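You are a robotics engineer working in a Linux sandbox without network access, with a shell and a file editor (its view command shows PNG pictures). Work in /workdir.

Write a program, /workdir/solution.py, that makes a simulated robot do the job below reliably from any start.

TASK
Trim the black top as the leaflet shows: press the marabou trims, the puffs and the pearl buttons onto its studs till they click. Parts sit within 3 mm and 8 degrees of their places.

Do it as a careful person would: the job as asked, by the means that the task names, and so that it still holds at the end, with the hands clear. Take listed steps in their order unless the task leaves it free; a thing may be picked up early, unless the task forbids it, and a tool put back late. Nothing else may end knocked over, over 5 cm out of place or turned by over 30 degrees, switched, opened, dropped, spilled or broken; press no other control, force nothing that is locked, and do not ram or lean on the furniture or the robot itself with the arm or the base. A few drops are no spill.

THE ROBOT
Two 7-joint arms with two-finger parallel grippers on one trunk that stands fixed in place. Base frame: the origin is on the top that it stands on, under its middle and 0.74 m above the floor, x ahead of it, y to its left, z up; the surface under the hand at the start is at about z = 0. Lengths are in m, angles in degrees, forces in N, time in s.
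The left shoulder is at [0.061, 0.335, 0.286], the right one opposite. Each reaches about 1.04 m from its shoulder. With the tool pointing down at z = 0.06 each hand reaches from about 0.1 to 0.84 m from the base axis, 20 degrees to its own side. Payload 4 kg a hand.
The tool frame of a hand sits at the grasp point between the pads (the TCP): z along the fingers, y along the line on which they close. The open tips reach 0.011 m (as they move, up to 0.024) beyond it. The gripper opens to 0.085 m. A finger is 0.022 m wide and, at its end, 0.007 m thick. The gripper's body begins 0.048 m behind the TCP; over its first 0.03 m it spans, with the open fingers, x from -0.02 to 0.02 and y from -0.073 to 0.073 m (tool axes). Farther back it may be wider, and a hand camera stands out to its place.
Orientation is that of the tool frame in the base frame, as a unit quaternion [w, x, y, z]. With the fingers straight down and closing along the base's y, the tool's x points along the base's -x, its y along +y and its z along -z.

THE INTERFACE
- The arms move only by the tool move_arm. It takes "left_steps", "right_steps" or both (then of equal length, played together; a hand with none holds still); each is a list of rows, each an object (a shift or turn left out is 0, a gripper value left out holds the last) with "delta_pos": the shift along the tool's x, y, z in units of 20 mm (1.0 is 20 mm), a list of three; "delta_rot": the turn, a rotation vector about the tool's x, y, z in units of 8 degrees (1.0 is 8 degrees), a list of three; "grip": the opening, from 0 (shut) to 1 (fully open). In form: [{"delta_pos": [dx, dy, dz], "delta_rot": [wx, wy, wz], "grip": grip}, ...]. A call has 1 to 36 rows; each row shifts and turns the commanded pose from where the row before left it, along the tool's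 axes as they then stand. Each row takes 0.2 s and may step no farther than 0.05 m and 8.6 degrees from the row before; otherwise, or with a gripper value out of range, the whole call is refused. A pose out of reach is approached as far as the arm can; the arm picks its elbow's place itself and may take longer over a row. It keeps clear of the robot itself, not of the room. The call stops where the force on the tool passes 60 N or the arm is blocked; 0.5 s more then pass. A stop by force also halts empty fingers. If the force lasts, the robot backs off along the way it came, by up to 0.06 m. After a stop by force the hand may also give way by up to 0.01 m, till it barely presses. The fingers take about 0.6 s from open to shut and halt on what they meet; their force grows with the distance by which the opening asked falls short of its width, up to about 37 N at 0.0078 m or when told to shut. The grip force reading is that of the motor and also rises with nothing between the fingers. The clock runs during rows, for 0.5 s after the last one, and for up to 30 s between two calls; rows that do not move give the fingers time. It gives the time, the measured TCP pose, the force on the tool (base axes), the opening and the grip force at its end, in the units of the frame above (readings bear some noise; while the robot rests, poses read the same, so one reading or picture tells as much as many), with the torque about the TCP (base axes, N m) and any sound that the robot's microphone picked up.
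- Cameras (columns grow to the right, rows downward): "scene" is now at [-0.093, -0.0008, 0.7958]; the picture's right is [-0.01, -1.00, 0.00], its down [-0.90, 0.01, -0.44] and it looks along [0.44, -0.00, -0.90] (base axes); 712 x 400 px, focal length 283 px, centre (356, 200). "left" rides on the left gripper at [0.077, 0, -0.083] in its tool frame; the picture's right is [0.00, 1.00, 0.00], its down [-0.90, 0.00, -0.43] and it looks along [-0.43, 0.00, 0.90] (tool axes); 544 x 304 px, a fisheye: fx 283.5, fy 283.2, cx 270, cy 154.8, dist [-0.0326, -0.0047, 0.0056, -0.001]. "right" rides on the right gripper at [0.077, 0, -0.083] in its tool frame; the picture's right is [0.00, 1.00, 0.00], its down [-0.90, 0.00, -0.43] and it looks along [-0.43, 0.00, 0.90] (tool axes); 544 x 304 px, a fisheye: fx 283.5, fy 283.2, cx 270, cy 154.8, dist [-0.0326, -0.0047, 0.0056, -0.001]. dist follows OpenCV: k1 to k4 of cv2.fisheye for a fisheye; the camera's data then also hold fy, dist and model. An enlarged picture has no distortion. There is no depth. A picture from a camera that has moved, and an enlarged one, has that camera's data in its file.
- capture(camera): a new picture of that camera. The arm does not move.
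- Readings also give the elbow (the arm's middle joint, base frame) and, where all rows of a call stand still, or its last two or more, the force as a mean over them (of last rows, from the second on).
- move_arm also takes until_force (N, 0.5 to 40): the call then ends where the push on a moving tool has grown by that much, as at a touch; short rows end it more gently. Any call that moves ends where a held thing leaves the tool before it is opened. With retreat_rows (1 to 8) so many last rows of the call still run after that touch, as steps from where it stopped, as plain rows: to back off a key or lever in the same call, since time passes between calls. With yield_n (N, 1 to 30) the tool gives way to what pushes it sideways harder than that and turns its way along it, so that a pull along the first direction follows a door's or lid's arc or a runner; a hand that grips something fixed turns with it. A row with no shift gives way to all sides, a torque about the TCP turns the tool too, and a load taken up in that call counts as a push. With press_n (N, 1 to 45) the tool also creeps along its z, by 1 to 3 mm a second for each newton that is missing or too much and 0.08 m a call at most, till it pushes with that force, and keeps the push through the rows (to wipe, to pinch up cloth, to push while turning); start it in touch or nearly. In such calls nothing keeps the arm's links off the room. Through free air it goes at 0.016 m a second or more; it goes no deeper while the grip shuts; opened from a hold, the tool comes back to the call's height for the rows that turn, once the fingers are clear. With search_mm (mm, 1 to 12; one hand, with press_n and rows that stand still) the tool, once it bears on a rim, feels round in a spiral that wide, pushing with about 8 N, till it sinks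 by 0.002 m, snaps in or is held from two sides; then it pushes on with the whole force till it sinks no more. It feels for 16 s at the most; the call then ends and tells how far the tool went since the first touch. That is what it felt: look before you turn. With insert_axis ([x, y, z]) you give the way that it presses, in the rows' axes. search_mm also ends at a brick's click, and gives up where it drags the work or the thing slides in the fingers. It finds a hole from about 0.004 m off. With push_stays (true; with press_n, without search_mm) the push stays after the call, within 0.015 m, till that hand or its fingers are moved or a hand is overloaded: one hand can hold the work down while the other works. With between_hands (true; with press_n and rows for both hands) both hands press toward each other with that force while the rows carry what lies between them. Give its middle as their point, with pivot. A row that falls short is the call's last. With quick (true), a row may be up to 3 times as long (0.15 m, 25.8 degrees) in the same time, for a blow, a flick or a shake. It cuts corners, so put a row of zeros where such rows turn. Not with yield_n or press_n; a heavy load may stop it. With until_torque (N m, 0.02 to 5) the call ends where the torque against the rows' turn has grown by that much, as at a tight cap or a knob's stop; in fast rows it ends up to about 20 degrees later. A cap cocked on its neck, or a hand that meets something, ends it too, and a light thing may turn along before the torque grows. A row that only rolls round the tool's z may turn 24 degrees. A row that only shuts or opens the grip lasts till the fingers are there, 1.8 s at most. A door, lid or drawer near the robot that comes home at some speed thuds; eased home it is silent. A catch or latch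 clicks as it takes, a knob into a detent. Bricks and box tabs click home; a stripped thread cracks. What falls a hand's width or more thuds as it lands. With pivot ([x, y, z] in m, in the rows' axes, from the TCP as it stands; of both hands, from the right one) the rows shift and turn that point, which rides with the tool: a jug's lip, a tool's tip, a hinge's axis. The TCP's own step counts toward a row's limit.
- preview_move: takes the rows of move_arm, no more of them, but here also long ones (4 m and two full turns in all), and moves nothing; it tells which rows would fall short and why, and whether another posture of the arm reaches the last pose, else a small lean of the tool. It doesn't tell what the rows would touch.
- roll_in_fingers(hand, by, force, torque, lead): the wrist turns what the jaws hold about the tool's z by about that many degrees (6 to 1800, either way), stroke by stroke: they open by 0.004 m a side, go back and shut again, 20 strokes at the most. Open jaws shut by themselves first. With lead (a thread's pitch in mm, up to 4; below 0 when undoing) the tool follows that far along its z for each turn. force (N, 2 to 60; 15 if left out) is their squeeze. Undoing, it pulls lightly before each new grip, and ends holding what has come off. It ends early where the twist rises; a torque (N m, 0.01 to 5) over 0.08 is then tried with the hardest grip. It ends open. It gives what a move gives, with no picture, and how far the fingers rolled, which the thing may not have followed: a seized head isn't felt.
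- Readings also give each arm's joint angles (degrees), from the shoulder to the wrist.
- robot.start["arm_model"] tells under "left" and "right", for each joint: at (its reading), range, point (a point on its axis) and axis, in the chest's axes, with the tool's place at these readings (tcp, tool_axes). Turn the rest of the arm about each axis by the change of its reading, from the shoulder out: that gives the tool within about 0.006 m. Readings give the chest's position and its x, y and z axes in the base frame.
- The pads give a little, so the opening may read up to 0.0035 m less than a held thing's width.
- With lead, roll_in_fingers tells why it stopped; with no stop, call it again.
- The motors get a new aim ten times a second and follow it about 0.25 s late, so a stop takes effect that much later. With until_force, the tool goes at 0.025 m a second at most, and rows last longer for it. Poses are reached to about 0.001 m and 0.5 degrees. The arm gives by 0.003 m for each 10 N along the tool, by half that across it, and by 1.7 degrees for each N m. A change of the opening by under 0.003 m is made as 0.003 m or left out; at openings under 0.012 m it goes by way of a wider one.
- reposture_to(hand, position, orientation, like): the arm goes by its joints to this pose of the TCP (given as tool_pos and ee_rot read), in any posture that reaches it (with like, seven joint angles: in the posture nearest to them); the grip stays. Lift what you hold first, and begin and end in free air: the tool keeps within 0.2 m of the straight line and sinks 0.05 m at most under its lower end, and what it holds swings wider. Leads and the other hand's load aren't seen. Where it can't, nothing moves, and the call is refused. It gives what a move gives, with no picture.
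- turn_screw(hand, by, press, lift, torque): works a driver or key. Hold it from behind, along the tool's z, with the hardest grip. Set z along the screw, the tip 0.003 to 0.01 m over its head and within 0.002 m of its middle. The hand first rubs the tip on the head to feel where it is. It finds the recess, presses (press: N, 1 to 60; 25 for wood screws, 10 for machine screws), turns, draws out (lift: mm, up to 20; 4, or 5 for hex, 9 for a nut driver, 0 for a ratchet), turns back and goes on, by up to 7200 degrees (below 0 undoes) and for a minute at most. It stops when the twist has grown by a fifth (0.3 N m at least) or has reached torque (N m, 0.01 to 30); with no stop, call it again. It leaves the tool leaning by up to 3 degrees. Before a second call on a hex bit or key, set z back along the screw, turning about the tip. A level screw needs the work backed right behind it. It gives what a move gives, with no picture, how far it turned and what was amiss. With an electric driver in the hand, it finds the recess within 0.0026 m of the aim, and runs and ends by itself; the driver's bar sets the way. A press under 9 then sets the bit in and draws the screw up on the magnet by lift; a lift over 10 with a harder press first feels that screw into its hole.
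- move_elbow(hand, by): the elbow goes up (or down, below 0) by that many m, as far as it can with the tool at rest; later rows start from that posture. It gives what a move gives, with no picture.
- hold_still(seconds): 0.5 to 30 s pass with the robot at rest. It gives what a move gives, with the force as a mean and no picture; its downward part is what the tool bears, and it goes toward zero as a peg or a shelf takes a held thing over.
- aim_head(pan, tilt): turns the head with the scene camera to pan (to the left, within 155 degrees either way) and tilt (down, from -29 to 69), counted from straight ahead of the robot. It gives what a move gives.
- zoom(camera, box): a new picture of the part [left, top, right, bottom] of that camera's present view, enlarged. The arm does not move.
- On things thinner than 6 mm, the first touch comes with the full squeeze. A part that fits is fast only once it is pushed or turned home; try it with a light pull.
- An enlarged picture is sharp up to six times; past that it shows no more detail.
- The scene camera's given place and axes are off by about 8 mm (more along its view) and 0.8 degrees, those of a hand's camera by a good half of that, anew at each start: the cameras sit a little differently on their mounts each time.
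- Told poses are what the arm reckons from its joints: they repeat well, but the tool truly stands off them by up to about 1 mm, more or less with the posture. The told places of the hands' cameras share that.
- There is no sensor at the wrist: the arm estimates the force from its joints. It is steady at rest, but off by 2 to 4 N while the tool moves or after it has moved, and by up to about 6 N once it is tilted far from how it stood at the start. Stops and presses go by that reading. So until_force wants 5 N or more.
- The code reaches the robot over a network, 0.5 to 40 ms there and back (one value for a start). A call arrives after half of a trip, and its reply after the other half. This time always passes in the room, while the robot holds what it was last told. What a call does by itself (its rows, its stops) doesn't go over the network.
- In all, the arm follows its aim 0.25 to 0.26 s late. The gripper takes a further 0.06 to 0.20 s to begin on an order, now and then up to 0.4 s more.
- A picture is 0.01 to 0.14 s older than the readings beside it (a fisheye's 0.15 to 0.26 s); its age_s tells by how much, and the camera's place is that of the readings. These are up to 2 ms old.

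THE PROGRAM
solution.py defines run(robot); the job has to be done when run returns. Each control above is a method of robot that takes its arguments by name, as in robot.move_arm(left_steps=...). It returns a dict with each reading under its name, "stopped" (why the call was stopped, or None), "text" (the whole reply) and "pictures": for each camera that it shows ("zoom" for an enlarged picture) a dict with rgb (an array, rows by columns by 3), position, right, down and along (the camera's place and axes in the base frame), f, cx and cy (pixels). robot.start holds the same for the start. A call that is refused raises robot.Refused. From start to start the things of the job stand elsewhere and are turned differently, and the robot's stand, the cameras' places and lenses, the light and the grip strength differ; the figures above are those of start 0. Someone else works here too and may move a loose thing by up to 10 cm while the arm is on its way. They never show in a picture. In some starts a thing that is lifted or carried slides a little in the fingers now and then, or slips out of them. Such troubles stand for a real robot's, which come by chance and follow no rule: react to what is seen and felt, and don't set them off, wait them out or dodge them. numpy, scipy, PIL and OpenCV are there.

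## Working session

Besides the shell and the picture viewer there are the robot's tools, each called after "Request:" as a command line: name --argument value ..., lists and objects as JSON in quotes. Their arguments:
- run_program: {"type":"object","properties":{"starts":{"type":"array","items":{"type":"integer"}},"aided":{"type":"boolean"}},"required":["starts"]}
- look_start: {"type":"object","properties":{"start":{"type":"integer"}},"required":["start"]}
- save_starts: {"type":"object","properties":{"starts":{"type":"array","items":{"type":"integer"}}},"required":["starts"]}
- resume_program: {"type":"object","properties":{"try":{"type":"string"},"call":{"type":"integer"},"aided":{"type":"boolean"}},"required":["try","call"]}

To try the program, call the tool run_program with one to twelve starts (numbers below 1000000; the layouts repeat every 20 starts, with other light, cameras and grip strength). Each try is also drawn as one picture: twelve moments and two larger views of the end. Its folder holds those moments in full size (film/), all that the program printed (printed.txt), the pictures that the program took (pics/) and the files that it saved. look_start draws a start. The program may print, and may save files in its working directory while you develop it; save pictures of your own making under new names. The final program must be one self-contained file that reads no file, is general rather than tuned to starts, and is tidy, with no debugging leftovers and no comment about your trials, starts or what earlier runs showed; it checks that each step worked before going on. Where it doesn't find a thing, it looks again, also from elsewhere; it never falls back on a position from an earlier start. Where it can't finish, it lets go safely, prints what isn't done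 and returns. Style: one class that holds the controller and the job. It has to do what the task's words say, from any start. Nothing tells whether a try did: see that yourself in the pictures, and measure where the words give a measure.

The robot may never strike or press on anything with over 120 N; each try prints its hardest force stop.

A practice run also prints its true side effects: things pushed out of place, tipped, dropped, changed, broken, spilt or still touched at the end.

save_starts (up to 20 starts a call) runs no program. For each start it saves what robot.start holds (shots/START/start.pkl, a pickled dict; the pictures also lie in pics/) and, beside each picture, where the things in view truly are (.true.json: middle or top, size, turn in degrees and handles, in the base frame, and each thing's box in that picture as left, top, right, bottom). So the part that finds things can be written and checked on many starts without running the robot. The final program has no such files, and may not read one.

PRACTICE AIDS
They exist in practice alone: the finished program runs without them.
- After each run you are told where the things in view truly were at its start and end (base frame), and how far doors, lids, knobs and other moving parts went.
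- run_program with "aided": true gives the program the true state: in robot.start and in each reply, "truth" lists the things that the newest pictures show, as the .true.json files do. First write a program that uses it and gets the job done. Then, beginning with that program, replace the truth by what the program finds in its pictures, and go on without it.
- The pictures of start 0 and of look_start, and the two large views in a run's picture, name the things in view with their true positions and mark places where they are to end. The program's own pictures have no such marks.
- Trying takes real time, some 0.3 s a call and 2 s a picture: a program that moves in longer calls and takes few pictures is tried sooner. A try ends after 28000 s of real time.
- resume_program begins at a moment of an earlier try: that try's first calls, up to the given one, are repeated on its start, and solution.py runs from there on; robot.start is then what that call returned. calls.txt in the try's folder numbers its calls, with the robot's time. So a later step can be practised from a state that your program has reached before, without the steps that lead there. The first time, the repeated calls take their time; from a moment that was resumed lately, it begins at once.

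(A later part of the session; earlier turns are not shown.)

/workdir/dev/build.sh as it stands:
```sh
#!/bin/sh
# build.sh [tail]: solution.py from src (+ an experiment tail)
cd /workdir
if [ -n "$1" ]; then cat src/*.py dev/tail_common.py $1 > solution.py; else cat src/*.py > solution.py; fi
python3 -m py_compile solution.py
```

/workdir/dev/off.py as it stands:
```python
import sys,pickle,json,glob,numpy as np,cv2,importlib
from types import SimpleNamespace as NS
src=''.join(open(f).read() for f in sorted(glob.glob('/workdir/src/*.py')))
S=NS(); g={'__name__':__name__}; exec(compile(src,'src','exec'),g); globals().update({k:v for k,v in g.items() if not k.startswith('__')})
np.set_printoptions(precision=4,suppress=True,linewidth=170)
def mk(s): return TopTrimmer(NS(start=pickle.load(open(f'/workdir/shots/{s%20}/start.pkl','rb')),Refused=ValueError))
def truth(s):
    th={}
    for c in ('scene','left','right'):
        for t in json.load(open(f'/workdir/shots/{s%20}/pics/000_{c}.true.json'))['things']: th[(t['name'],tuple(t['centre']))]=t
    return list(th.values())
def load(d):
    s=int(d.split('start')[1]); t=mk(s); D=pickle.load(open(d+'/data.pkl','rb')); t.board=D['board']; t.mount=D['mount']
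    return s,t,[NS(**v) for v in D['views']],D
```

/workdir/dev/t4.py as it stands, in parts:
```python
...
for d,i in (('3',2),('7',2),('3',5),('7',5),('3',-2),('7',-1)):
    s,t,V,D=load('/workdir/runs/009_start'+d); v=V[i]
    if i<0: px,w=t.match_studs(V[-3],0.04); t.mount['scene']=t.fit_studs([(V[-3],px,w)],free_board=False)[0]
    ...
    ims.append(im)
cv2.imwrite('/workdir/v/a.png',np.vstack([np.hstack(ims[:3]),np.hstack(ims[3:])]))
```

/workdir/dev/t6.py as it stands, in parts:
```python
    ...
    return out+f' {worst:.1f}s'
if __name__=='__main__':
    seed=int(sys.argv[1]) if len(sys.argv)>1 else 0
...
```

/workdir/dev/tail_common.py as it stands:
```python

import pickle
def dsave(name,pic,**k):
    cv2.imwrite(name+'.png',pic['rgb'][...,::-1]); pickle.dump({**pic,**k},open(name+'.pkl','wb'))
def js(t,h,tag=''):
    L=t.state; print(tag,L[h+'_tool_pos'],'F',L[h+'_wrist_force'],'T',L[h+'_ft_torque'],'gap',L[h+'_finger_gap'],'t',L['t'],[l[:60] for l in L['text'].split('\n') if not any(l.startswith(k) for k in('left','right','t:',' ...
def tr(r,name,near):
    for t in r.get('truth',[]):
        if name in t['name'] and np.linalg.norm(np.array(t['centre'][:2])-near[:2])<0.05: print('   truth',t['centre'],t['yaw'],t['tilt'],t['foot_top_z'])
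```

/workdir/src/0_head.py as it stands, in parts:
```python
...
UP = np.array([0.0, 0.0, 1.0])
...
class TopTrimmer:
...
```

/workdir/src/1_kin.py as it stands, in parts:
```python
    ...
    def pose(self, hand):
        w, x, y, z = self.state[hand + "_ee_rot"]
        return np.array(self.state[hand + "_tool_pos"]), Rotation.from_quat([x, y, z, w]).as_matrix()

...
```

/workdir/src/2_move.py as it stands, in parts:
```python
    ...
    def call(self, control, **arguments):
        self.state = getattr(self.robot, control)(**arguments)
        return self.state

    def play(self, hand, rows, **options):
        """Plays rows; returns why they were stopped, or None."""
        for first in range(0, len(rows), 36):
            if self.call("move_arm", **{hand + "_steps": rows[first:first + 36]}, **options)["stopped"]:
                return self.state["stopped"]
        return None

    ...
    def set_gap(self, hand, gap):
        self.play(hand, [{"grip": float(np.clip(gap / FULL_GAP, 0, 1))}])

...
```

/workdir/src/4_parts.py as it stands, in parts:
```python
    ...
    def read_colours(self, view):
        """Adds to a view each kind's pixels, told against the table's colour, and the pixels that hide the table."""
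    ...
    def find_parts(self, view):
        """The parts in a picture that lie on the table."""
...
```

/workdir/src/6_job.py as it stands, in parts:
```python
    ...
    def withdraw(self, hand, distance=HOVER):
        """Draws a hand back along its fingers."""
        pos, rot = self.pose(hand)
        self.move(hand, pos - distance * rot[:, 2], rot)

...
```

Request:
run_program --starts '[0,1,3,11]' --aided true

```text
start 0: the program ran to its end; ended at 568 s after 325 calls; force stops 0; side effects: none; picture: runs/011_start0/film.png
truly, at the start (base frame, m): marabou trim middle [0.488, 0.183, 0.01], turned -113.0 degrees; marabou trim middle [0.209, 0.356, 0.01], turned -85.0 degrees; marabou trim middle [0.073, 0.143, 0.01], turned -21.0 degrees; marabou trim middle [0.253, -0.394, 0.01], turned -121.0 degrees; marabou trim middle [0.404, -0.474, 0.01], turned -160.0 degrees; marabou trim middle [0.422, -0.353, 0.01], turned 3.0 degrees; marabou puff middle [0.574, 0.28, 0.014], turned 133.0 degrees; marabou puff middle [0.57, 0.178, 0.014], turned -155.0 degrees; pearl button middle [0.354, -0.411, 0.007], turned 139.0 degrees; pearl button middle [0.492, -0.41, 0.007], turned 142.0 degrees; pearl button middle [0.638, -0.393, 0.007], turned -49.0 degrees; trimming leaflet middle [0.594, -0.1, 0.133], turned -90.0 degrees
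truly, at the end (base frame, m): marabou trim middle [0.39, -0.217, 0.032], turned -90.0 degrees; marabou trim middle [0.39, -0.1, 0.032], turned 90.0 degrees; marabou trim middle [0.39, 0.017, 0.032], turned 90.0 degrees; marabou trim middle [0.207, -0.1, 0.032], turned -90.0 degrees; marabou trim middle [0.207, 0.017, 0.032], turned 90.0 degrees; marabou trim middle [0.422, -0.353, 0.01], turned 3.0 degrees; marabou puff middle [0.455, -0.005, 0.037], turned 148.0 degrees; marabou puff middle [0.455, -0.195, 0.037], turned 179.0 degrees; pearl button middle [0.297, -0.1, 0.029], turned 139.0 degrees; pearl button middle [0.34, -0.1, 0.029], turned 142.0 degrees; pearl button middle [0.638, -0.393, 0.007], turned -49.0 degrees
.4    0.   ] right lean 0 keep 0.02
      #74 truth u trim [0.422, -0.353, 0.01] in tool [-0.  0. 18.] yaw 3.0 tilt 0 z [0.0, 0.019]
[ 462.8 s] the black trim doesn't lie as it did
[ 467.1 s] black trim at [ 0.422 -0.353] to [ 0.377 -0.4    0.   ] right lean 0 keep 0.02
      #78 truth u trim [0.422, -0.353, 0.01] in tool [ 1. -1. 18.] yaw 3.0 tilt 0 z [0.0, 0.019]
[ 475.3 s] the black trim doesn't lie as it did
[ 479.4 s] black trim at [ 0.422 -0.353] to [ 0.377 -0.4    0.   ] right lean 0 keep 0.02
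      #82 truth u trim [0.422, -0.353, 0.01] in tool [-0. -0. 18.] yaw 3.0 tilt 0 z [0.0, 0.019]
[ 487.6 s] the black trim doesn't lie as it did
[ 489.0 s] puff at [0.57  0.179] to [ 0.455 -0.195  0.024] left lean 0 keep 0.02
      #84 truth u puff [0.57, 0.178, 0.014] in tool [-0.  1. 16.] yaw -155.0 tilt 0 z [0.0, 0.028]
      #85 truth u puff [0.57, 0.178, 0.014] in tool [-0.  0. 16.] yaw -155.0 tilt 1 z [0.0, 0.028]
      #86 truth u puff [0.431, -0.193, 0.076] in tool [ 0. -0. 16.] yaw 179.0 tilt 1 z [0.062, 0.091]
[ 510.7 s] ends [-0.8  0. ] -> [-0.6  0.2] gap 0.034 None
[ 510.7 s] studs [ 0.5  0.2 -0. ]
[ 516.4 s] touch at 0.2 mm, off [ 0.2 -1.   0.2]
[ 517.7 s] press 25: [ 0.3 -1.1 -0.2] F [-7.5, 6.4, 24.5] False
[ 519.0 s] press 35: [-0.1 -0.6 -1.1] F [-11.5, 12.6, 35.7] True
[ 522.2 s] puff at [0.574 0.281] to [ 0.454 -0.005  0.024] left lean 0 keep 0.02
      #88 truth u puff [0.574, 0.28, 0.014] in tool [ 1.  2. 17.] yaw 133.0 tilt 0 z [0.0, 0.028]
      #89 truth u puff [0.574, 0.28, 0.014] in tool [ 1.  0. 16.] yaw 133.0 tilt 0 z [0.0, 0.028]
      #90 truth u puff [0.43, -0.004, 0.074] in tool [ 0. -0. 15.] yaw 148.0 tilt 0 z [0.059, 0.088]
[ 548.3 s] ends [-0.  -0.8] -> [ 0.8 -0.6] gap 0.034 None
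[ 548.3 s] studs [ 2.7 -1.1 -0. ]
[ 553.2 s] touch at 2.2 mm, off [ 0.3 -0.5  2.2]
      ! move_arm 561.8 ['the left tool went since the first touch: [-0.0029, 0.0018, -0.0039]', 'stopped in row 3 (left hand): it sank and bears again, or is held from two sides; the commanded pose is now the measured one']
[ 561.8 s] eft joints allow a turn about the tool's z of: [220.0, -230.0]
the left tool went since the first touch: [-0.0029, 0.0018, -0.0039]
chest position: [0.0, -0.0001, 0.2859]
chest axes: [[1.0, 0.0, 0.0], [0.0, 1.0, 0.0], [0.0, 0.0, 1.0]]
head pan, tilt: [-6.9, 62.0]
heard: snap
stopped in row 3 (left hand): it sank and bears again, or is held from two sides; the commanded pose is now the measured one
Not done: button, black trim.
.
.
.
.
.
.

start 1: the program ran to its end; ended at 535 s after 273 calls; force stops 0; side effects: none; picture: runs/011_start1/film.png
truly, at the start (base frame, m): marabou trim middle [0.197, 0.482, 0.01], turned -94.0 degrees; marabou trim middle [0.655, 0.481, 0.01], turned 0.0 degrees; marabou trim middle [0.488, 0.612, 0.01], turned -87.0 degrees; marabou trim middle [0.568, -0.185, 0.01], turned 70.0 degrees; marabou trim middle [0.123, 0.044, 0.01], turned -136.0 degrees; marabou trim middle [0.146, -0.175, 0.01], turned -116.0 degrees; marabou puff middle [0.572, 0.545, 0.014], turned 97.0 degrees; marabou puff middle [0.598, 0.628, 0.014], turned -149.0 degrees; pearl button middle [0.353, -0.134, 0.007], turned 85.0 degrees; pearl button middle [0.499, -0.291, 0.007], turned -173.0 degrees; pearl button middle [0.371, -0.061, 0.007], turned -103.0 degrees; trimming leaflet middle [0.637, 0.229, 0.133], turned -88.0 degrees
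truly, at the end (base frame, m): marabou trim middle [0.44, 0.2, 0.032], turned -90.0 degrees; marabou trim middle [0.635, 0.495, 0.01], turned 0.0 degrees; marabou trim middle [0.44, 0.083, 0.032], turned -90.0 degrees; marabou trim middle [0.257, 0.2, 0.032], turned 90.0 degrees; marabou trim middle [0.257, 0.317, 0.032], turned 90.0 degrees; marabou trim middle [0.257, 0.083, 0.032], turned -90.0 degrees; marabou puff middle [0.505, 0.295, 0.037], turned 101.0 degrees; marabou puff middle [0.505, 0.105, 0.037], turned -149.0 degrees; pearl button middle [0.347, 0.2, 0.029], turned 96.0 degrees; pearl button middle [0.39, 0.2, 0.029], turned -173.0 degrees; pearl button middle [0.33, 0.212, 0.032], turned -129.0 degrees
False
[ 424.1 s] press 35: [-0.8 -0.5 -0.2] F [-8.7, -16.9, 34.5] False
[ 425.4 s] press 45: [-1.4 -1.  -1.2] F [-10.1, -22.2, 46.3] True
[ 427.9 s] black trim at [ 0.147 -0.175] to [0.258 0.082 0.024] left lean 0 keep 0.02
      #55 truth u trim [0.146, -0.175, 0.01] in tool [ 1.  0. 18.] yaw -116.0 tilt 0 z [0.0, 0.019]
      #56 truth u trim [0.146, -0.175, 0.01] in tool [-0. -1. 19.] yaw -115.0 tilt 0 z [0.0, 0.019]
      #57 truth u trim [0.233, 0.082, 0.057] in tool [ 0. -1. 20.] yaw -90.0 tilt 0 z [0.048, 0.067]
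[ 451.5 s] ends [-0.6 -0.2] -> [-0.2  0.2] gap 0.0221 None
[ 451.5 s] studs [-0.9  0.5 -0. ]
[ 456.3 s] touch at 0.7 mm, off [ 0.1 -0.   0.7]
[ 457.6 s] press 25: [ 0.7  0.1 -0.3] F [0.8, 4.7, 23.3] True
[ 460.1 s] puff at [0.596 0.629] to [0.506 0.105 0.024] left lean 0 keep 0.02
      #59 truth u puff [0.598, 0.628, 0.014] in tool [-0. -1. 16.] yaw -149.0 tilt 0 z [0.0, 0.028]
      #60 truth u puff [0.598, 0.626, 0.014] in tool [ 1.  1. 16.] yaw -149.0 tilt 1 z [0.0, 0.028]
      #61 truth u puff [0.481, 0.105, 0.076] in tool [ 1. -0. 16.] yaw -149.0 tilt 1 z [0.061, 0.09]
[ 491.3 s] ends [0.6 0.2] -> [ 0.8 -0.8] gap 0.0347 None
[ 491.3 s] studs [ 0.3 -1.5 -0. ]
[ 496.3 s] touch at 2.5 mm, off [ 0.2 -0.4  2.5]
      ! move_arm 504.0 ['the left tool went since the first touch: [-0.0017, 0.0027, -0.0038]', 'stopped in row 3 (left hand): it sank and bears again, or is held from two sides; the commanded pose is now the measured one']
[ 504.0 s] eft joints allow a turn about the tool's z of: [220.0, -230.0]
the left tool went since the first touch: [-0.0017, 0.0027, -0.0038]
chest position: [0.0, -0.0001, 0.2857]
chest axes: [[1.0, 0.0, 0.0], [0.0, 1.0, 0.0], [0.0, 0.0, 1.0]]
head pan, tilt: [10.7, 62.0]
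heard: snap
stopped in row 3 (left hand): it sank and bears again, or is held from two sides; the commanded pose is now the measured one
[ 506.1 s] puff at [0.55 0.56] to [0.506 0.295 0.024] left lean 0 keep 0.02
      #63 truth u puff [0.55, 0.561, 0.014] in tool [ 0. -0. 16.] yaw 101.0 tilt 0 z [0.0, 0.028]
      #64 truth u puff [0.551, 0.56, 0.014] in tool [ 1.  0. 16.] yaw 101.0 tilt 1 z [0.0, 0.028]
      #65 truth u puff [0.483, 0.295, 0.075] in tool [ 1.  0. 16.] yaw 101.0 tilt 1 z [0.061, 0.089]
[ 522.7 s] ends [-0.4  0. ] -> [-0.  0.] gap 0.0347 None
[ 522.7 s] studs [-1.1 -0.7 -0. ]
[ 527.8 s] touch at 0.1 mm, off [0.7 0.5 0.1]
[ 529.1 s] press 25: [ 0.4  0.4 -1.3] F [-6.0, 1.3, 25.6] True
Not done: button, white trim.
.
.
.
.
.
.

start 3: the program ran to its end; ended at 640 s after 332 calls; force stops 0; side effects: none; picture: runs/011_start3/film.png
truly, at the start (base frame, m): marabou trim middle [0.331, 0.443, 0.01], turned 166.0 degrees; marabou trim middle [0.416, 0.33, 0.01], turned -89.0 degrees; marabou trim middle [0.049, 0.205, 0.01], turned -31.0 degrees; marabou trim middle [0.167, -0.313, 0.01], turned 48.0 degrees; marabou trim middle [0.346, -0.343, 0.01], turned -99.0 degrees; marabou trim middle [0.549, -0.355, 0.01], turned -59.0 degrees; marabou puff middle [0.217, 0.302, 0.014], turned -25.0 degrees; marabou puff middle [0.473, 0.277, 0.014], turned -137.0 degrees; pearl button middle [0.297, -0.358, 0.007], turned -170.0 degrees; pearl button middle [0.451, -0.343, 0.007], turned -84.0 degrees; pearl button middle [0.218, -0.418, 0.007], turned -49.0 degrees; trimming leaflet middle [0.539, 0.004, 0.133], turned -91.0 degrees
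truly, at the end (base frame, m): marabou trim middle [0.34, 0.0, 0.032], turned 90.0 degrees; marabou trim middle [0.34, -0.117, 0.032], turned -90.0 degrees; marabou trim middle [0.34, 0.117, 0.032], turned -90.0 degrees; marabou trim middle [0.167, -0.313, 0.01], turned 48.0 degrees; marabou trim middle [0.157, -0.117, 0.032], turned -90.0 degrees; marabou trim middle [0.157, 0.117, 0.032], turned 90.0 degrees; marabou puff middle [0.405, 0.095, 0.037], turned -57.0 degrees; marabou puff middle [0.405, -0.095, 0.037], turned -77.0 degrees; pearl button middle [0.247, 0.0, 0.029], turned -170.0 degrees; pearl button middle [0.29, 0.0, 0.029], turned -85.0 degrees; pearl button middle [0.218, -0.418, 0.007], turned -49.0 degrees
46 -0.343] to [0.157 0.001 0.024] right lean 25 keep 0.02
[ 511.9 s] black trim at [ 0.346 -0.343] to [ 0.157 -0.116  0.024] left lean 10 keep 0.02
      #74 truth u trim [0.346, -0.343, 0.01] in tool [-1. -1. 18.] yaw -99.0 tilt 0 z [0.0, 0.019]
      #75 truth u trim [0.347, -0.343, 0.01] in tool [-2. -1. 19.] yaw -99.0 tilt 0 z [0.0, 0.019]
      #76 truth u trim [0.133, -0.115, 0.058] in tool [-2.  0. 20.] yaw -90.0 tilt 1 z [0.048, 0.068]
[ 537.6 s] ends [-0.8 -1.4] -> [-1.  -0.8] gap 0.0221 None
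[ 537.6 s] studs [ 0.1  1.  -0. ]
[ 542.7 s] touch at 0.7 mm, off [ 0.4 -0.4  0.7]
[ 544.0 s] press 25: [ 0.4 -1.1  0.5] F [-2.5, 6.3, 25.5] False
[ 545.4 s] press 35: [ 0.3 -0.6 -0.6] F [-2.4, 10.7, 33.8] True
[ 548.1 s] puff at [0.474 0.278] to [ 0.405 -0.094  0.024] left lean 0 keep 0.02
      #78 truth u puff [0.473, 0.277, 0.014] in tool [ 1. -1. 16.] yaw -137.0 tilt 0 z [0.0, 0.028]
      #79 truth u puff [0.473, 0.277, 0.014] in tool [ 1. -0. 17.] yaw -137.0 tilt 0 z [0.0, 0.028]
      #80 truth u puff [0.383, -0.095, 0.074] in tool [ 1.  0. 17.] yaw -77.0 tilt 1 z [0.059, 0.088]
[ 571.1 s] ends [0.4 0.8] -> [0.2 0.2] gap 0.0349 None
[ 571.1 s] studs [-0.2  0.5 -0. ]
[ 576.6 s] touch at 1.0 mm, off [-0.2 -0.4  1. ]
[ 577.9 s] press 25: [-0.  -0.7  0.7] F [-6.1, 8.3, 26.3] False
[ 579.2 s] press 35: [-0.4 -0.4 -0.2] F [-8.0, 10.4, 35.3] True
[ 581.7 s] puff at [0.217 0.303] to [0.405 0.096 0.024] right lean 10 keep 0.02
      #82 truth u puff [0.217, 0.302, 0.014] in tool [-1.  0. 15.] yaw -25.0 tilt 0 z [0.0, 0.028]
      #83 truth u puff [0.217, 0.302, 0.014] in tool [-2.  0. 17.] yaw -25.0 tilt 0 z [0.0, 0.028]
      #84 truth u puff [0.382, 0.096, 0.071] in tool [-1.  1. 18.] yaw -55.0 tilt 1 z [0.057, 0.086]
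[ 607.2 s] ends [ 0.8 -0.2] -> [ 1.  -0.8] gap 0.0349 None
[ 607.2 s] studs [ 1.2 -1.5 -0. ]
[ 612.0 s] touch at 2.5 mm, off [-1.5  1.2  2.5]
      ! move_arm 629.1 ['the right tool went since the first touch: [-0.0005, -0.0009, 0.0]']
[ 629.1 s] _gap: 0.0349
right_grip_force: 44.5
right_joint angles: [51.1, 42.2, 1.9, 97.3, -5.5, 29.9, 10.9]
right_elbow: [0.242, -0.113, 0.597]
right joints allow a turn about the tool's z of: [230.0, -220.0]
the right tool went since the first touch: [-0.0005, -0.0009, 0.0]
chest position: [-0.0, 0.0, 0.2859]
chest axes: [[1.0, 0.0, 0.0001], [0.0, 1.0, 0.0], [-0.0001, 0.0, 1.0]]
head pan, tilt: [0.4, 62.1]
[ 630.5 s] press 25: [-1.6  0.5 -0.2] F [-3.9, 0.4, 25.7] True
Not done: button, black trim.
.
.
.
.
.
.

start 11: the program ran to its end; ended at 641 s after 336 calls; force stops 0; side effects: none; picture: runs/011_start11/film.png
truly, at the start (base frame, m): marabou trim middle [0.202, 0.428, 0.01], turned 2.0 degrees; marabou trim middle [0.405, 0.44, 0.01], turned 45.0 degrees; marabou trim middle [0.41, 0.301, 0.01], turned -157.0 degrees; marabou trim middle [0.416, -0.403, 0.01], turned 66.0 degrees; marabou trim middle [0.291, -0.337, 0.01], turned -88.0 degrees; marabou trim middle [0.627, -0.249, 0.01], turned 169.0 degrees; marabou puff middle [0.292, 0.247, 0.014], turned -57.0 degrees; marabou puff middle [0.155, 0.266, 0.014], turned 31.0 degrees; pearl button middle [0.572, -0.355, 0.007], turned 118.0 degrees; pearl button middle [0.511, -0.279, 0.007], turned 101.0 degrees; pearl button middle [0.595, -0.298, 0.007], turned -117.0 degrees; trimming leaflet middle [0.639, 0.0, 0.133], turned -91.0 degrees
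truly, at the end (base frame, m): marabou trim middle [0.459, 0.114, 0.03], turned -91.0 degrees; marabou trim middle [0.44, 0.0, 0.032], turned 90.0 degrees; marabou trim middle [0.44, -0.117, 0.032], turned 90.0 degrees; marabou trim middle [0.257, 0.0, 0.032], turned -90.0 degrees; marabou trim middle [0.257, 0.117, 0.032], turned -90.0 degrees; marabou trim middle [0.257, -0.117, 0.032], turned 90.0 degrees; marabou puff middle [0.505, -0.095, 0.037], turned -58.0 degrees; marabou puff middle [0.505, 0.095, 0.037], turned 30.0 degrees; pearl button middle [0.304, 0.0, 0.029], turned 118.0 degrees; pearl button middle [0.347, 0.0, 0.029], turned 101.0 degrees; pearl button middle [0.39, 0.0, 0.029], turned -117.0 degrees
 gap 0.022 None
[ 538.0 s] studs [-3.3  1.6 -0. ]
[ 542.3 s] touch at 3.1 mm, off [0.7 0.6 3.1]
      ! move_arm 548.2 ['the right tool went since the first touch: [0.0014, -0.0029, -0.0036]', 'stopped in row 3 (right hand): it sank and bears again, or is held from two sides; the commanded pose is now the measured one']
[ 548.2 s] oints allow a turn about the tool's z of: [110.0, -360.0]
the right tool went since the first touch: [0.0014, -0.0029, -0.0036]
chest position: [-0.0001, 0.0001, 0.2858]
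chest axes: [[1.0, 0.0, 0.0], [0.0, 1.0, 0.0], [0.0, 0.0, 1.0]]
head pan, tilt: [-1.7, 62.0]
heard: snap
stopped in row 3 (right hand): it sank and bears again, or is held from two sides; the commanded pose is now the measured one
[ 550.2 s] puff at [0.295 0.247] to [ 0.506 -0.094  0.024] right lean 0 keep 0.02
      #71 truth u puff [0.292, 0.247, 0.014] in tool [ 0.  2. 16.] yaw -57.0 tilt 0 z [0.0, 0.028]
      #72 truth u puff [0.291, 0.248, 0.014] in tool [ 1. -0. 16.] yaw -58.0 tilt 0 z [0.0, 0.028]
      #73 truth u puff [0.481, -0.095, 0.076] in tool [-0.  1. 16.] yaw -58.0 tilt 1 z [0.062, 0.09]
[ 567.8 s] ends [-0.2 -0.8] -> [-0.  -0.4] gap 0.0341 None
[ 567.8 s] studs [ 0.1 -1.9 -0. ]
[ 572.8 s] touch at -0.3 mm, off [-0.7  0.9 -0.3]
[ 574.1 s] press 25: [-0.8  0.9 -0.5] F [-10.2, -0.3, 25.5] False
[ 575.4 s] press 35: [-1.1  0.9 -1.5] F [-14.2, -2.5, 34.7] True
[ 577.9 s] puff at [0.154 0.267] to [0.336 0.271 0.   ] right lean 10 keep 0.02
      #75 truth u puff [0.155, 0.266, 0.014] in tool [ 2.  0. 15.] yaw 31.0 tilt 0 z [0.0, 0.028]
      #76 truth u puff [0.155, 0.266, 0.014] in tool [ 2.  0. 16.] yaw 31.0 tilt 0 z [0.0, 0.028]
      #77 truth u puff [0.337, 0.27, 0.074] in tool [ 2. -0. 16.] yaw 30.0 tilt 0 z [0.06, 0.088]
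[ 598.0 s] ends [-1.4  0. ] -> [-0.8  0.8] gap 0.0347 None
[ 602.9 s] puff at [0.336 0.271] to [0.505 0.096 0.024] left lean 0 keep 0.02
      #79 truth u puff [0.337, 0.27, 0.014] in tool [ 0.  2. 16.] yaw 30.0 tilt 0 z [0.0, 0.028]
      #80 truth u puff [0.338, 0.271, 0.014] in tool [-1.  1. 16.] yaw 30.0 tilt 1 z [0.0, 0.028]
      #81 truth u puff [0.479, 0.096, 0.074] in tool [-1.  1. 16.] yaw 30.0 tilt 1 z [0.06, 0.089]
[ 627.6 s] ends [-1.4 -0.4] -> [-1.2 -1.2] gap 0.0335 None
[ 627.6 s] studs [ 1.6 -0.2  0. ]
[ 633.2 s] touch at -0.0 mm, off [-0.7 -0.3 -0. ]
[ 634.5 s] press 25: [-0.7 -0.3 -0.4] F [-7.5, 4.0, 24.5] False
[ 635.8 s] press 35: [-1.3 -0.4 -1.2] F [-12.3, 5.4, 35.1] True
Not done: white trim.
.
.
.
.
.
.
```

```bash
cd /workdir; f(){ grep -vE "^(left|right|chest|head|the (left|right) tool|stopped in|heard|\.$)|joints allow|_gap:" runs/011_start$1/printed.txt | cut -c1-170; }; f 0 | sed -n '1,42p'; echo; f 0 | grep -vE "truth|press|studs|touch|ends" | sed -n '28,44p'
```

```text
[  35.9 s] left camera fitted to the studs within 0.16 mm
[  62.1 s] right camera fitted to the studs within 0.12 mm
[  71.1 s] button at [ 0.491 -0.409] to [ 0.34  -0.1    0.024] right lean 0 keep 0.02
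      #14 truth button [0.492, -0.41, 0.007] in tool [ 1. -1. 20.] yaw 142.0 tilt 0 z [0.0, 0.013]
      #15 truth button [0.493, -0.41, 0.007] in tool [ 0.  0. 19.] yaw 142.0 tilt 0 z [0.0, 0.013]
      #16 truth button [0.316, -0.1, 0.057] in tool [-0. -0. 20.] yaw 142.0 tilt 0 z [0.051, 0.064]
[  85.1 s] ends [-0.4  0. ] -> [-1.4 -0.8] gap 0.02 None
[  85.1 s] studs [ 0.1  0.5 -0. ]
[  89.4 s] touch at 1.7 mm, off [ 0.1 -0.   1.7]
      ! move_arm 96.8 ['the right tool went since the first touch: [-0.001, 0.0, -0.001]', 'stopped in row 3 (right hand): it sank and bears again, or is held from two si
[  96.8 s] 
[  98.8 s] button at [ 0.352 -0.41 ] to [ 0.296 -0.1    0.024] right lean 0 keep 0.02
      #18 truth button [0.354, -0.411, 0.007] in tool [ 1.  0. 19.] yaw 139.0 tilt 0 z [0.0, 0.013]
      #19 truth button [0.355, -0.411, 0.007] in tool [ 1. -0. 19.] yaw 139.0 tilt 0 z [0.0, 0.013]
      #20 truth button [0.272, -0.1, 0.056] in tool [ 0. -0. 20.] yaw 139.0 tilt 1 z [0.05, 0.063]
[ 112.8 s] ends [0.2 1.2] -> [-0.8  0. ] gap 0.0196 None
[ 112.8 s] studs [-0.   0.8 -0. ]
[ 117.7 s] touch at 0.5 mm, off [ 0.  -0.2  0.5]
[ 119.0 s] press 25: [-0.1 -0.4 -1.1] F [-5.0, -3.8, 23.4] True
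[ 121.7 s] button at [ 0.637 -0.392] to [ 0.467 -0.52   0.   ] right lean 17 keep 0.02
[ 125.2 s] button at [ 0.637 -0.392] to [ 0.467 -0.52   0.   ] right lean 17 keep 0.02
[ 128.8 s] button at [ 0.637 -0.392] to [ 0.467 -0.52   0.   ] right lean 17 keep 0.02
[ 132.3 s] button at [ 0.637 -0.392] to [ 0.467 -0.52   0.   ] right lean 17 keep 0.02
[ 135.8 s] button at [ 0.637 -0.392] to [ 0.467 -0.52   0.   ] right lean 17 keep 0.02
[ 139.3 s] button at [ 0.637 -0.392] to [ 0.467 -0.52   0.   ] right lean 17 keep 0.02
[ 142.9 s] button at [ 0.637 -0.392] to [ 0.467 -0.52   0.   ] right lean 17 keep 0.02
[ 146.5 s] button at [ 0.637 -0.392] to [ 0.467 -0.52   0.   ] right lean 17 keep 0.02
[ 150.1 s] button at [ 0.637 -0.392] to [ 0.467 -0.52   0.   ] right lean 17 keep 0.02
[ 153.7 s] button at [ 0.637 -0.392] to [ 0.467 -0.52   0.   ] right lean 17 keep 0.02
[ 157.2 s] white trim at [0.489 0.184] to [ 0.39  -0.217  0.024] left lean 0 keep 0.02
      #22 truth u trim [0.488, 0.183, 0.01] in tool [-0.  1. 17.] yaw -113.0 tilt 0 z [0.0, 0.019]
      #23 truth u trim [0.488, 0.184, 0.01] in tool [-2.  0. 19.] yaw -113.0 tilt 0 z [0.0, 0.019]
      #24 truth u trim [0.367, -0.216, 0.056] in tool [-1. -0. 20.] yaw -90.0 tilt 1 z [0.046, 0.066]
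[ 179.3 s] ends [-1.2 -0.6] -> [-0.4 -2. ] gap 0.022 None
[ 179.3 s] studs [-0.7 -3.5 -0. ]
[ 183.9 s] touch at 3.2 mm, off [ 0.2 -0.1  3.2]
      ! move_arm 190.3 ['the left tool went since the first touch: [0.0004, 0.0038, -0.0037]', 'stopped in row 3 (left hand): it sank and bears again, or is held from two
[ 192.8 s] white trim at [0.208 0.357] to [ 0.39  -0.1    0.024] right lean 17 keep 0.02
      #26 truth u trim [0.209, 0.356, 0.01] in tool [ 2. -2. 19.] yaw -85.0 tilt 0 z [0.0, 0.019]
      #27 truth u trim [0.209, 0.357, 0.01] in tool [ 2. -0. 19.] yaw -85.0 tilt 0 z [0.0, 0.019]
      #28 truth u trim [0.365, -0.101, 0.06] in tool [ 3.  0. 20.] yaw 90.0 tilt 0 z [0.051, 0.07]
      #28 truth button [0.34, -0.1, 0.029] in tool [ 13. -25.  49.] yaw 142.0 tilt 0 z [0.023, 0.036]

[ 405.3 s] black trim at [ 0.422 -0.353] to [ 0.377 -0.4    0.   ] right lean 0 keep 0.02
[ 413.4 s] the black trim doesn't lie as it did
[ 417.5 s] black trim at [ 0.422 -0.353] to [ 0.377 -0.4    0.   ] right lean 0 keep 0.02
[ 425.7 s] the black trim doesn't lie as it did
[ 429.8 s] black trim at [ 0.422 -0.353] to [ 0.377 -0.4    0.   ] right lean 0 keep 0.02
[ 438.1 s] the black trim doesn't lie as it did
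[ 442.3 s] black trim at [ 0.422 -0.353] to [ 0.377 -0.4    0.   ] right lean 0 keep 0.02
[ 450.5 s] the black trim doesn't lie as it did
[ 454.7 s] black trim at [ 0.422 -0.353] to [ 0.377 -0.4    0.   ] right lean 0 keep 0.02
[ 462.8 s] the black trim doesn't lie as it did
[ 467.1 s] black trim at [ 0.422 -0.353] to [ 0.377 -0.4    0.   ] right lean 0 keep 0.02
[ 475.3 s] the black trim doesn't lie as it did
[ 479.4 s] black trim at [ 0.422 -0.353] to [ 0.377 -0.4    0.   ] right lean 0 keep 0.02
[ 487.6 s] the black trim doesn't lie as it did
[ 489.0 s] puff at [0.57  0.179] to [ 0.455 -0.195  0.024] left lean 0 keep 0.02
[ 522.2 s] puff at [0.574 0.281] to [ 0.454 -0.005  0.024] left lean 0 keep 0.02
Not done: button, black trim.
```

```bash
cd /workdir; f(){ grep -vE "^(left|right|chest|head|the (left|right) tool|stopped in|heard|\.$)|joints allow|_gap:" runs/011_start$1/printed.txt | cut -c1-190; }; f 1 | sed -n '20,46p'; f 1 | grep -A12 drag | head -24; echo ======; f 3 | grep -vE "truth|press|studs|touch|ends" | cut -c1-150| awk '!s[substr($0,10)]++' | head -24
```

```text
[ 120.6 s] studs [ 0.8  1.1 -0. ]
[ 125.2 s] touch at 1.1 mm, off [-0.9 -0.2  1.1]
[ 126.5 s] press 25: [-0.9 -0.1  0.9] F [-9.4, -12.2, 24.8] False
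[ 127.9 s] press 35: [-0.9 -0.1  0.8] F [-11.8, -16.6, 35.8] False
[ 129.2 s] press 45: [-0.9 -0.1  0.8] F [-13.8, -20.5, 45.3] False
[ 132.2 s] button at [ 0.404 -0.137] to [0.348 0.199 0.024] right lean 0 keep 0.02
      #24 truth button [0.404, -0.136, 0.007] in tool [-1. -1. 20.] yaw -102.0 tilt 0 z [0.0, 0.013]
      #25 truth button [0.404, -0.137, 0.007] in tool [-1. -0. 19.] yaw -102.0 tilt 0 z [0.0, 0.013]
      #26 truth button [0.347, 0.2, 0.03] in tool [21. 11. 46.] yaw 86.0 tilt 0 z [0.024, 0.037]
      #26 truth button [0.323, 0.199, 0.056] in tool [-1.  0. 19.] yaw -102.0 tilt 0 z [0.049, 0.062]
[ 148.7 s] ends [-0.2  0.4] -> [-1.  -0.2] gap 0.0201 None
[ 148.7 s] studs [ 0.2  1.1 -0. ]
[ 152.7 s] touch at 13.3 mm, off [-0.5  0.9 13.3]
      ! move_arm 160.8 ['the right tool went since the first touch: [-0.0075, 0.0062, 0.0001]']
[ 160.8 s] 201
[ 162.1 s] press 25: [-8.5  8.  12.2] F [-4.6, -6.0, 25.3] False
[ 163.4 s] press 35: [-8.   7.6 11.7] F [-7.6, -10.5, 35.5] True
[ 236.7 s] no loose button can be found
[ 236.7 s] white trim at [0.485 0.611] to [0.441 0.082 0.024] left lean 0 keep 0.02
      #37 truth u trim [0.488, 0.612, 0.01] in tool [-2. -2. 18.] yaw -87.0 tilt 0 z [0.0, 0.019]
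      #38 truth u trim [0.488, 0.612, 0.01] in tool [-1.  0. 18.] yaw -86.0 tilt 0 z [0.0, 0.019]
      #39 truth u trim [0.414, 0.085, 0.06] in tool [-3.  0. 18.] yaw -90.0 tilt 0 z [0.05, 0.07]
[ 260.2 s] ends [-1.  -1.8] -> [-0.6 -2. ] gap 0.0221 None
[ 260.2 s] studs [-0.5 -1.4 -0. ]
[ 265.3 s] touch at 0.0 mm, off [0.3 0.6 0. ]
[ 266.6 s] press 25: [ 0.4  0.8 -0.3] F [-3.7, 5.2, 25.5] False
[ 267.9 s] press 35: [ 0.2  1.3 -1.4] F [-6.4, 7.7, 33.4] True
[ 303.2 s] drag [0.6553 0.4803 0.    ] by [-0.0854  0.0693  0.    ]
[ 329.3 s] white trim at [0.634 0.493] to [0.487 0.65  0.   ] left lean 37 keep 0.008
[ 331.7 s] white trim at [0.634 0.493] to [0.487 0.65  0.   ] left lean 37 keep 0.008
[ 334.1 s] white trim at [0.634 0.493] to [0.487 0.65  0.   ] left lean 37 keep 0.008
[ 336.6 s] white trim at [0.634 0.493] to [0.487 0.65  0.   ] left lean 37 keep 0.008
[ 339.0 s] white trim at [0.634 0.493] to [0.487 0.65  0.   ] left lean 37 keep 0.008
[ 341.4 s] white trim at [0.634 0.493] to [0.487 0.65  0.   ] left lean 37 keep 0.008
[ 343.8 s] white trim at [0.634 0.493] to [0.487 0.65  0.   ] left lean 37 keep 0.008
[ 346.2 s] white trim at [0.634 0.493] to [0.487 0.65  0.   ] left lean 37 keep 0.008
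[ 348.6 s] white trim at [0.634 0.493] to [0.487 0.65  0.   ] left lean 37 keep 0.008
[ 351.0 s] black trim at [0.123 0.043] to [0.257 0.316 0.024] right lean 10 keep 0.02
      #47 truth u trim [0.123, 0.044, 0.01] in tool [ 0. -0. 18.] yaw -136.0 tilt 0 z [0.0, 0.019]
      #48 truth u trim [0.123, 0.044, 0.01] in tool [-1. -1. 19.] yaw -136.0 tilt 0 z [0.0, 0.019]
======
[  71.5 s] button at [ 0.449 -0.342] to [0.29  0.001 0.024] right lean 0 keep 0.02
[  98.4 s] 125, 0.6291]
[ 102.2 s] button at [ 0.295 -0.357] to [0.247 0.001 0.024] right lean 10 keep 0.02
[ 130.4 s] button at [ 0.218 -0.417] to [0.204 0.001 0.024] right lean 17 keep 0.02
[ 146.0 s] white trim at [0.417 0.331] to [ 0.34  -0.116  0.024] left lean 0 keep 0.02
[ 181.5 s] white trim at [0.332 0.444] to [0.34  0.001 0.024] left lean 0 keep 0.02
[ 224.6 s] white trim at [0.048 0.206] to [0.34  0.118 0.024] right lean 17 keep 0.02
[ 240.0 s] the white trim doesn't lie as it did
[ 312.9 s] white trim at [0.048 0.207] to [0.34  0.118 0.024] right lean 17 keep 0.02
[ 458.7 s] black trim at [ 0.55  -0.355] to [0.157 0.118 0.024] right lean 0 keep 0.02
[ 500.5 s] black trim at [ 0.346 -0.343] to [0.157 0.001 0.024] right lean 25 keep 0.02
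[ 511.9 s] black trim at [ 0.346 -0.343] to [ 0.157 -0.116  0.024] left lean 10 keep 0.02
[ 548.1 s] puff at [0.474 0.278] to [ 0.405 -0.094  0.024] left lean 0 keep 0.02
[ 581.7 s] puff at [0.217 0.303] to [0.405 0.096 0.024] right lean 10 keep 0.02
Not done: button, black trim.
```

```bash
cd /workdir; f(){ grep -vE "^(left|right|chest|head|the (left|right) tool|stopped in|heard|\.$)|joints allow|_gap:" runs/011_start$1/printed.txt | cut -c1-190; }; f 11 | grep -A14 "white trim at.*0.11[678]" | head -40;  f 11 | grep -A6 drag; f 1 | sed -n '15,19p'; cat > dev/vw.py <<'E'
# vw.py cols size run:index ... : contact sheet of logged views with masks
from off import *
def ld(d):
    d=glob.glob('/workdir/runs/'+d.replace('s','_start'))[0]; s,t,V,D=load(d); t.room=NS(**D['room']); t.guess=None
    return t,V
if __name__=='__main__':
    cols,size=int(sys.argv[1]),int(sys.argv[2]); ims=[]; C={}
    for a in sys.argv[3:]:
        d,idx=a.split(':')
        if d not in C:
            C[d]=ld(d)
        t,V=C[d]
        for i in idx.split(','):
            m=i.endswith('m'); v=V[int(i.rstrip('m'))]; im=v.rgb[...,::-1].copy()
            if m:
                for u in V[1:7]: t.read_colours(u)
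                t.read_colours(v); h=v.hidden|v.board; im[h]=im[h]*0.6+[60,0,0]
                for k,c in zip(v.masks,[(0,255,255),(255,255,0),(0,0,255),(255,0,255)]): im[v.masks[k]&~v.hidden]=im[v.masks[k]&~v.hidden]*.5+np.array(c)*.5
                print(d,i,[(p.kind,p.pos[:2].round(4).tolist(),round(p.yaw),round(p.whole,2),round(p.misfit*1e3,1)) for p in t.find_parts(v)])
            k=size/max(im.shape[:2]); im=cv2.resize(im,None,fx=k,fy=k,interpolation=cv2.INTER_AREA); o=np.zeros((size,size,3),'u1'); o[:im.shape[0],:im.shape[1]]=im[:size,:size]
            cv2.putText(o,f'{d}:{i}',(3,12),0,.4,(0,0,255)); ims.append(o)
    ims+=[ims[0]*0]*(-len(ims)%cols)
    cv2.imwrite('/workdir/v/a.png',np.vstack([np.hstack(ims[i:i+cols]) for i in range(0,len(ims),cols)]))
E
cd dev; python3 vw.py 4 340 011s0:73m,74m,24,90 011s1:44,45,46,23
```

```text
[ 171.7 s] white trim at [0.411 0.303] to [ 0.441 -0.116  0.024] left lean 0 keep 0.02
      #26 truth u trim [0.41, 0.301, 0.01] in tool [-1. -0. 18.] yaw -157.0 tilt 0 z [0.0, 0.019]
      #27 truth u trim [0.41, 0.3, 0.01] in tool [-2.  0. 19.] yaw -156.0 tilt 0 z [0.0, 0.019]
      #28 truth u trim [0.416, -0.115, 0.056] in tool [-1.  0. 20.] yaw 90.0 tilt 1 z [0.046, 0.066]
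[ 190.7 s] ends [-0.2  1. ] -> [-0.4  1.4] gap 0.022 None
[ 190.7 s] studs [ 1.6 -0.2 -0. ]
[ 194.7 s] touch at 3.9 mm, off [-1.4 -1.8  3.9]
      ! move_arm 211.8 ['the left tool went since the first touch: [-0.0003, 0.0003, 0.0]']
[ 211.8 s] : 0.0285
[ 213.1 s] press 25: [-2.  -1.9  1. ] F [-5.1, 1.2, 23.8] True
[ 215.5 s] white trim at [0.406 0.442] to [0.441 0.001 0.024] left lean 0 keep 0.02
[ 223.1 s] the fingers met something on their way round the white trim
[ 224.2 s] white trim at [0.407 0.441] to [0.441 0.001 0.024] left lean 0 keep 0.02
[ 225.8 s] the white trim doesn't lie as it did
[ 225.8 s] white trim at [0.397 0.38 ] to [0.441 0.001 0.024] left lean 0 keep 0.02
--
[ 248.6 s] white trim at [0.203 0.428] to [0.44  0.118 0.024] left lean 17 keep 0.02
      #36 truth u trim [0.202, 0.428, 0.01] in tool [ 3.  0. 19.] yaw 2.0 tilt 0 z [0.0, 0.019]
      #37 truth u trim [0.202, 0.428, 0.01] in tool [ 3. -0. 19.] yaw 2.0 tilt 0 z [0.0, 0.019]
      #38 truth u trim [0.416, 0.117, 0.059] in tool [ 4.  0. 19.] yaw -90.0 tilt 0 z [0.05, 0.069]
[ 270.7 s] ends [-2.8  1. ] -> [-0.4 -1.8] gap 0.022 None
[ 270.7 s] studs [ 3.6 -2.2  0. ]
[ 275.0 s] touch at 2.8 mm, off [ 0.6 -0.4  2.8]
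      ! move_arm 290.7 ['the left tool went since the first touch: [0.0131, 0.002, -0.0048]']
[ 290.7 s] 0.0285
[ 292.0 s] press 25: [14.5  1.  -2.5] F [-5.8, 5.3, 25.2] False
[ 293.3 s] press 35: [14.8  0.7 -2.6] F [-8.1, 7.5, 36.5] False
[ 294.6 s] press 45: [15.   0.5 -2.6] F [-10.3, 7.7, 47.4] False
[ 392.3 s] no loose white trim can be found
[ 392.3 s] black trim at [ 0.293 -0.337] to [0.257 0.117 0.024] left lean 0 keep 0.02
      #51 truth u trim [0.291, -0.337, 0.01] in tool [ 0.  3. 18.] yaw -88.0 tilt 0 z [0.0, 0.019]
[ 457.2 s] drag [ 0.628  -0.2468  0.    ] by [-0.0961 -0.0535  0.    ]
[ 482.7 s] drag [ 0.6066 -0.2587  0.    ] by [-0.0967 -0.0525  0.    ]
[ 501.8 s] black trim at [ 0.573 -0.276] to [ 0.518 -0.359  0.   ] right lean 14 keep 0.02
      #63 truth u trim [0.57, -0.28, 0.01] in tool [-0.  1. 19.] yaw 170.0 tilt 0 z [0.0, 0.019]
      #64 truth u trim [0.57, -0.28, 0.01] in tool [-1.  0. 21.] yaw 170.0 tilt 0 z [0.0, 0.019]
      #65 truth u trim [0.517, -0.358, 0.059] in tool [-2.  0. 21.] yaw 167.0 tilt 1 z [0.049, 0.069]
[ 517.6 s] ends [-0.8 -0.8] -> [-0.8 -0.8] gap 0.0229 None
[ 522.5 s] black trim at [ 0.518 -0.359] to [ 0.258 -0.117  0.024] right lean 0 keep 0.02
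      #20 truth button [0.404, -0.136, 0.007] in tool [35. 37. 19.] yaw -102.0 tilt 0 z [0.0, 0.013]
      #21 truth button [0.353, -0.135, 0.007] in tool [ 0. -1. 20.] yaw 85.0 tilt 0 z [0.0, 0.013]
      #21 truth button [0.404, -0.136, 0.007] in tool [35. 36. 20.] yaw -102.0 tilt 0 z [0.0, 0.013]
      #22 truth button [0.323, 0.2, 0.055] in tool [ 1. -0. 20.] yaw 85.0 tilt 0 z [0.048, 0.062]
[ 120.6 s] ends [0.8 1.8] -> [-0.4  0.8] gap 0.0201 None
011s0 73m [('black trim', [0.4223, -0.3526], 4, np.float64(1.0), np.float64(0.8))]
011s0 74m []
```

View /workdir/v/a.png

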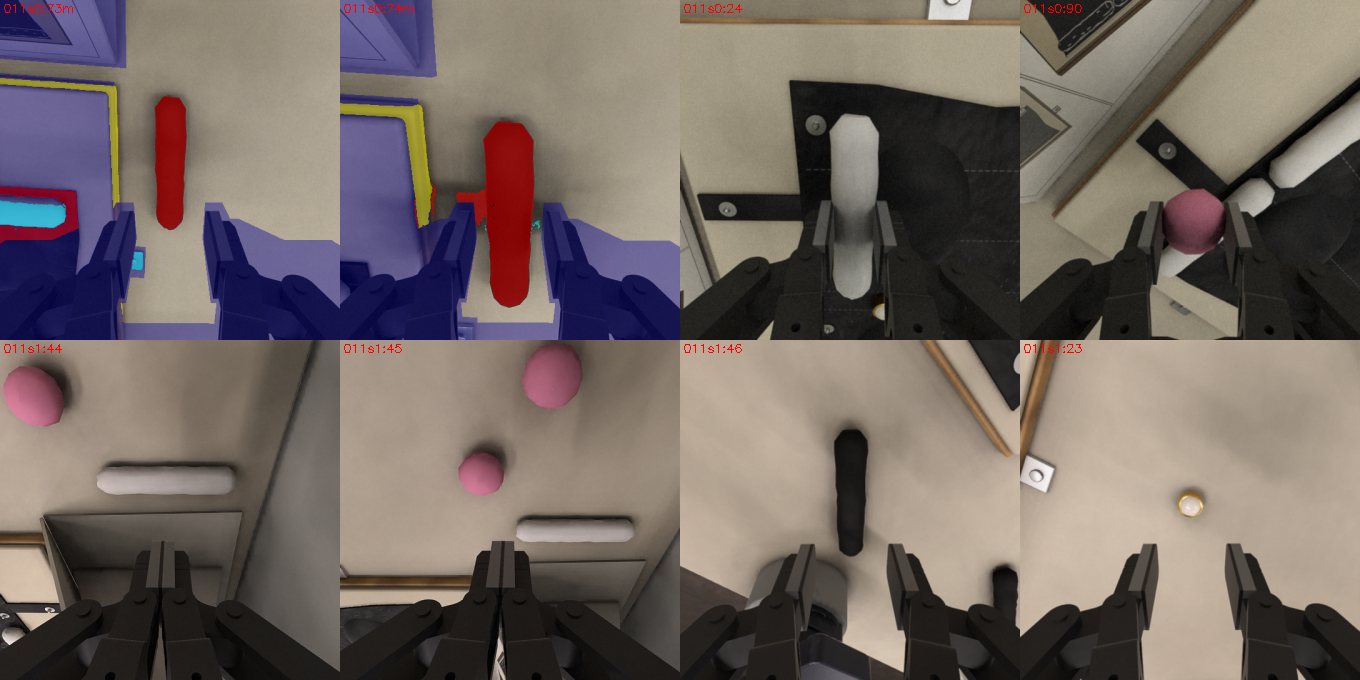

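```bash
cd /workdir; awk '$2>118 && $2<130' runs/011_start1/calls.txt; cat > dev/aid_4.py <<'E'
def run(robot):
    import time
    t=TopTrimmer.__new__(TopTrimmer); t.robot=robot; t.state=robot.start; h='right'; np.set_printoptions(precision=4,suppress=True)
    p0,R=t.pose(h); down=(R.T@-UP).tolist()
    def s(tag): print(tag,((t.pose(h)[0]-p0)*1000).round(1),np.degrees(cv2.Rodrigues(t.pose(h)[1]@R.T)[0].ravel()).round(1),t.state[h+'_wrist_force'],t.state[h+'_ft_torque'],t.state['t'],'snap' in t.state['text'],(t.state['stopped'] or '')[:80])
    s('start')
    t.play(h,[{}]*4,press_n=15,insert_axis=down); s('press15')
    t.call('hold_still',seconds=0.5); s('hold')
    t.call('hold_still',seconds=0.5); s('hold')
    t.play(h,[{}]); s('zero row')
    t.play(h,[{}]); s('zero row')
    try:
        for f in (15,20,25,30,35,40,45):
            t.play(h,[{}]*6,press_n=f,insert_axis=down,yield_n=3); s(f'yield {f}')
            if 'snap' in t.state['text']: break
    except robot.Refused as e: print('refused',e)
    t.call('hold_still',seconds=0.5); s('hold')
    t.set_gap(h,0.028); s('open')
    t.withdraw(h); s('up')
E
sh dev/build.sh dev/aid_4.py
```

```text
59 120.6 s move_arm
60 120.6 s zoom
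61 121.4 s move_arm
62 122.4 s move_arm
63 123.1 s move_arm
64 125.2 s move_arm
65 126.5 s move_arm
66 127.9 s move_arm
67 129.2 s move_arm
```

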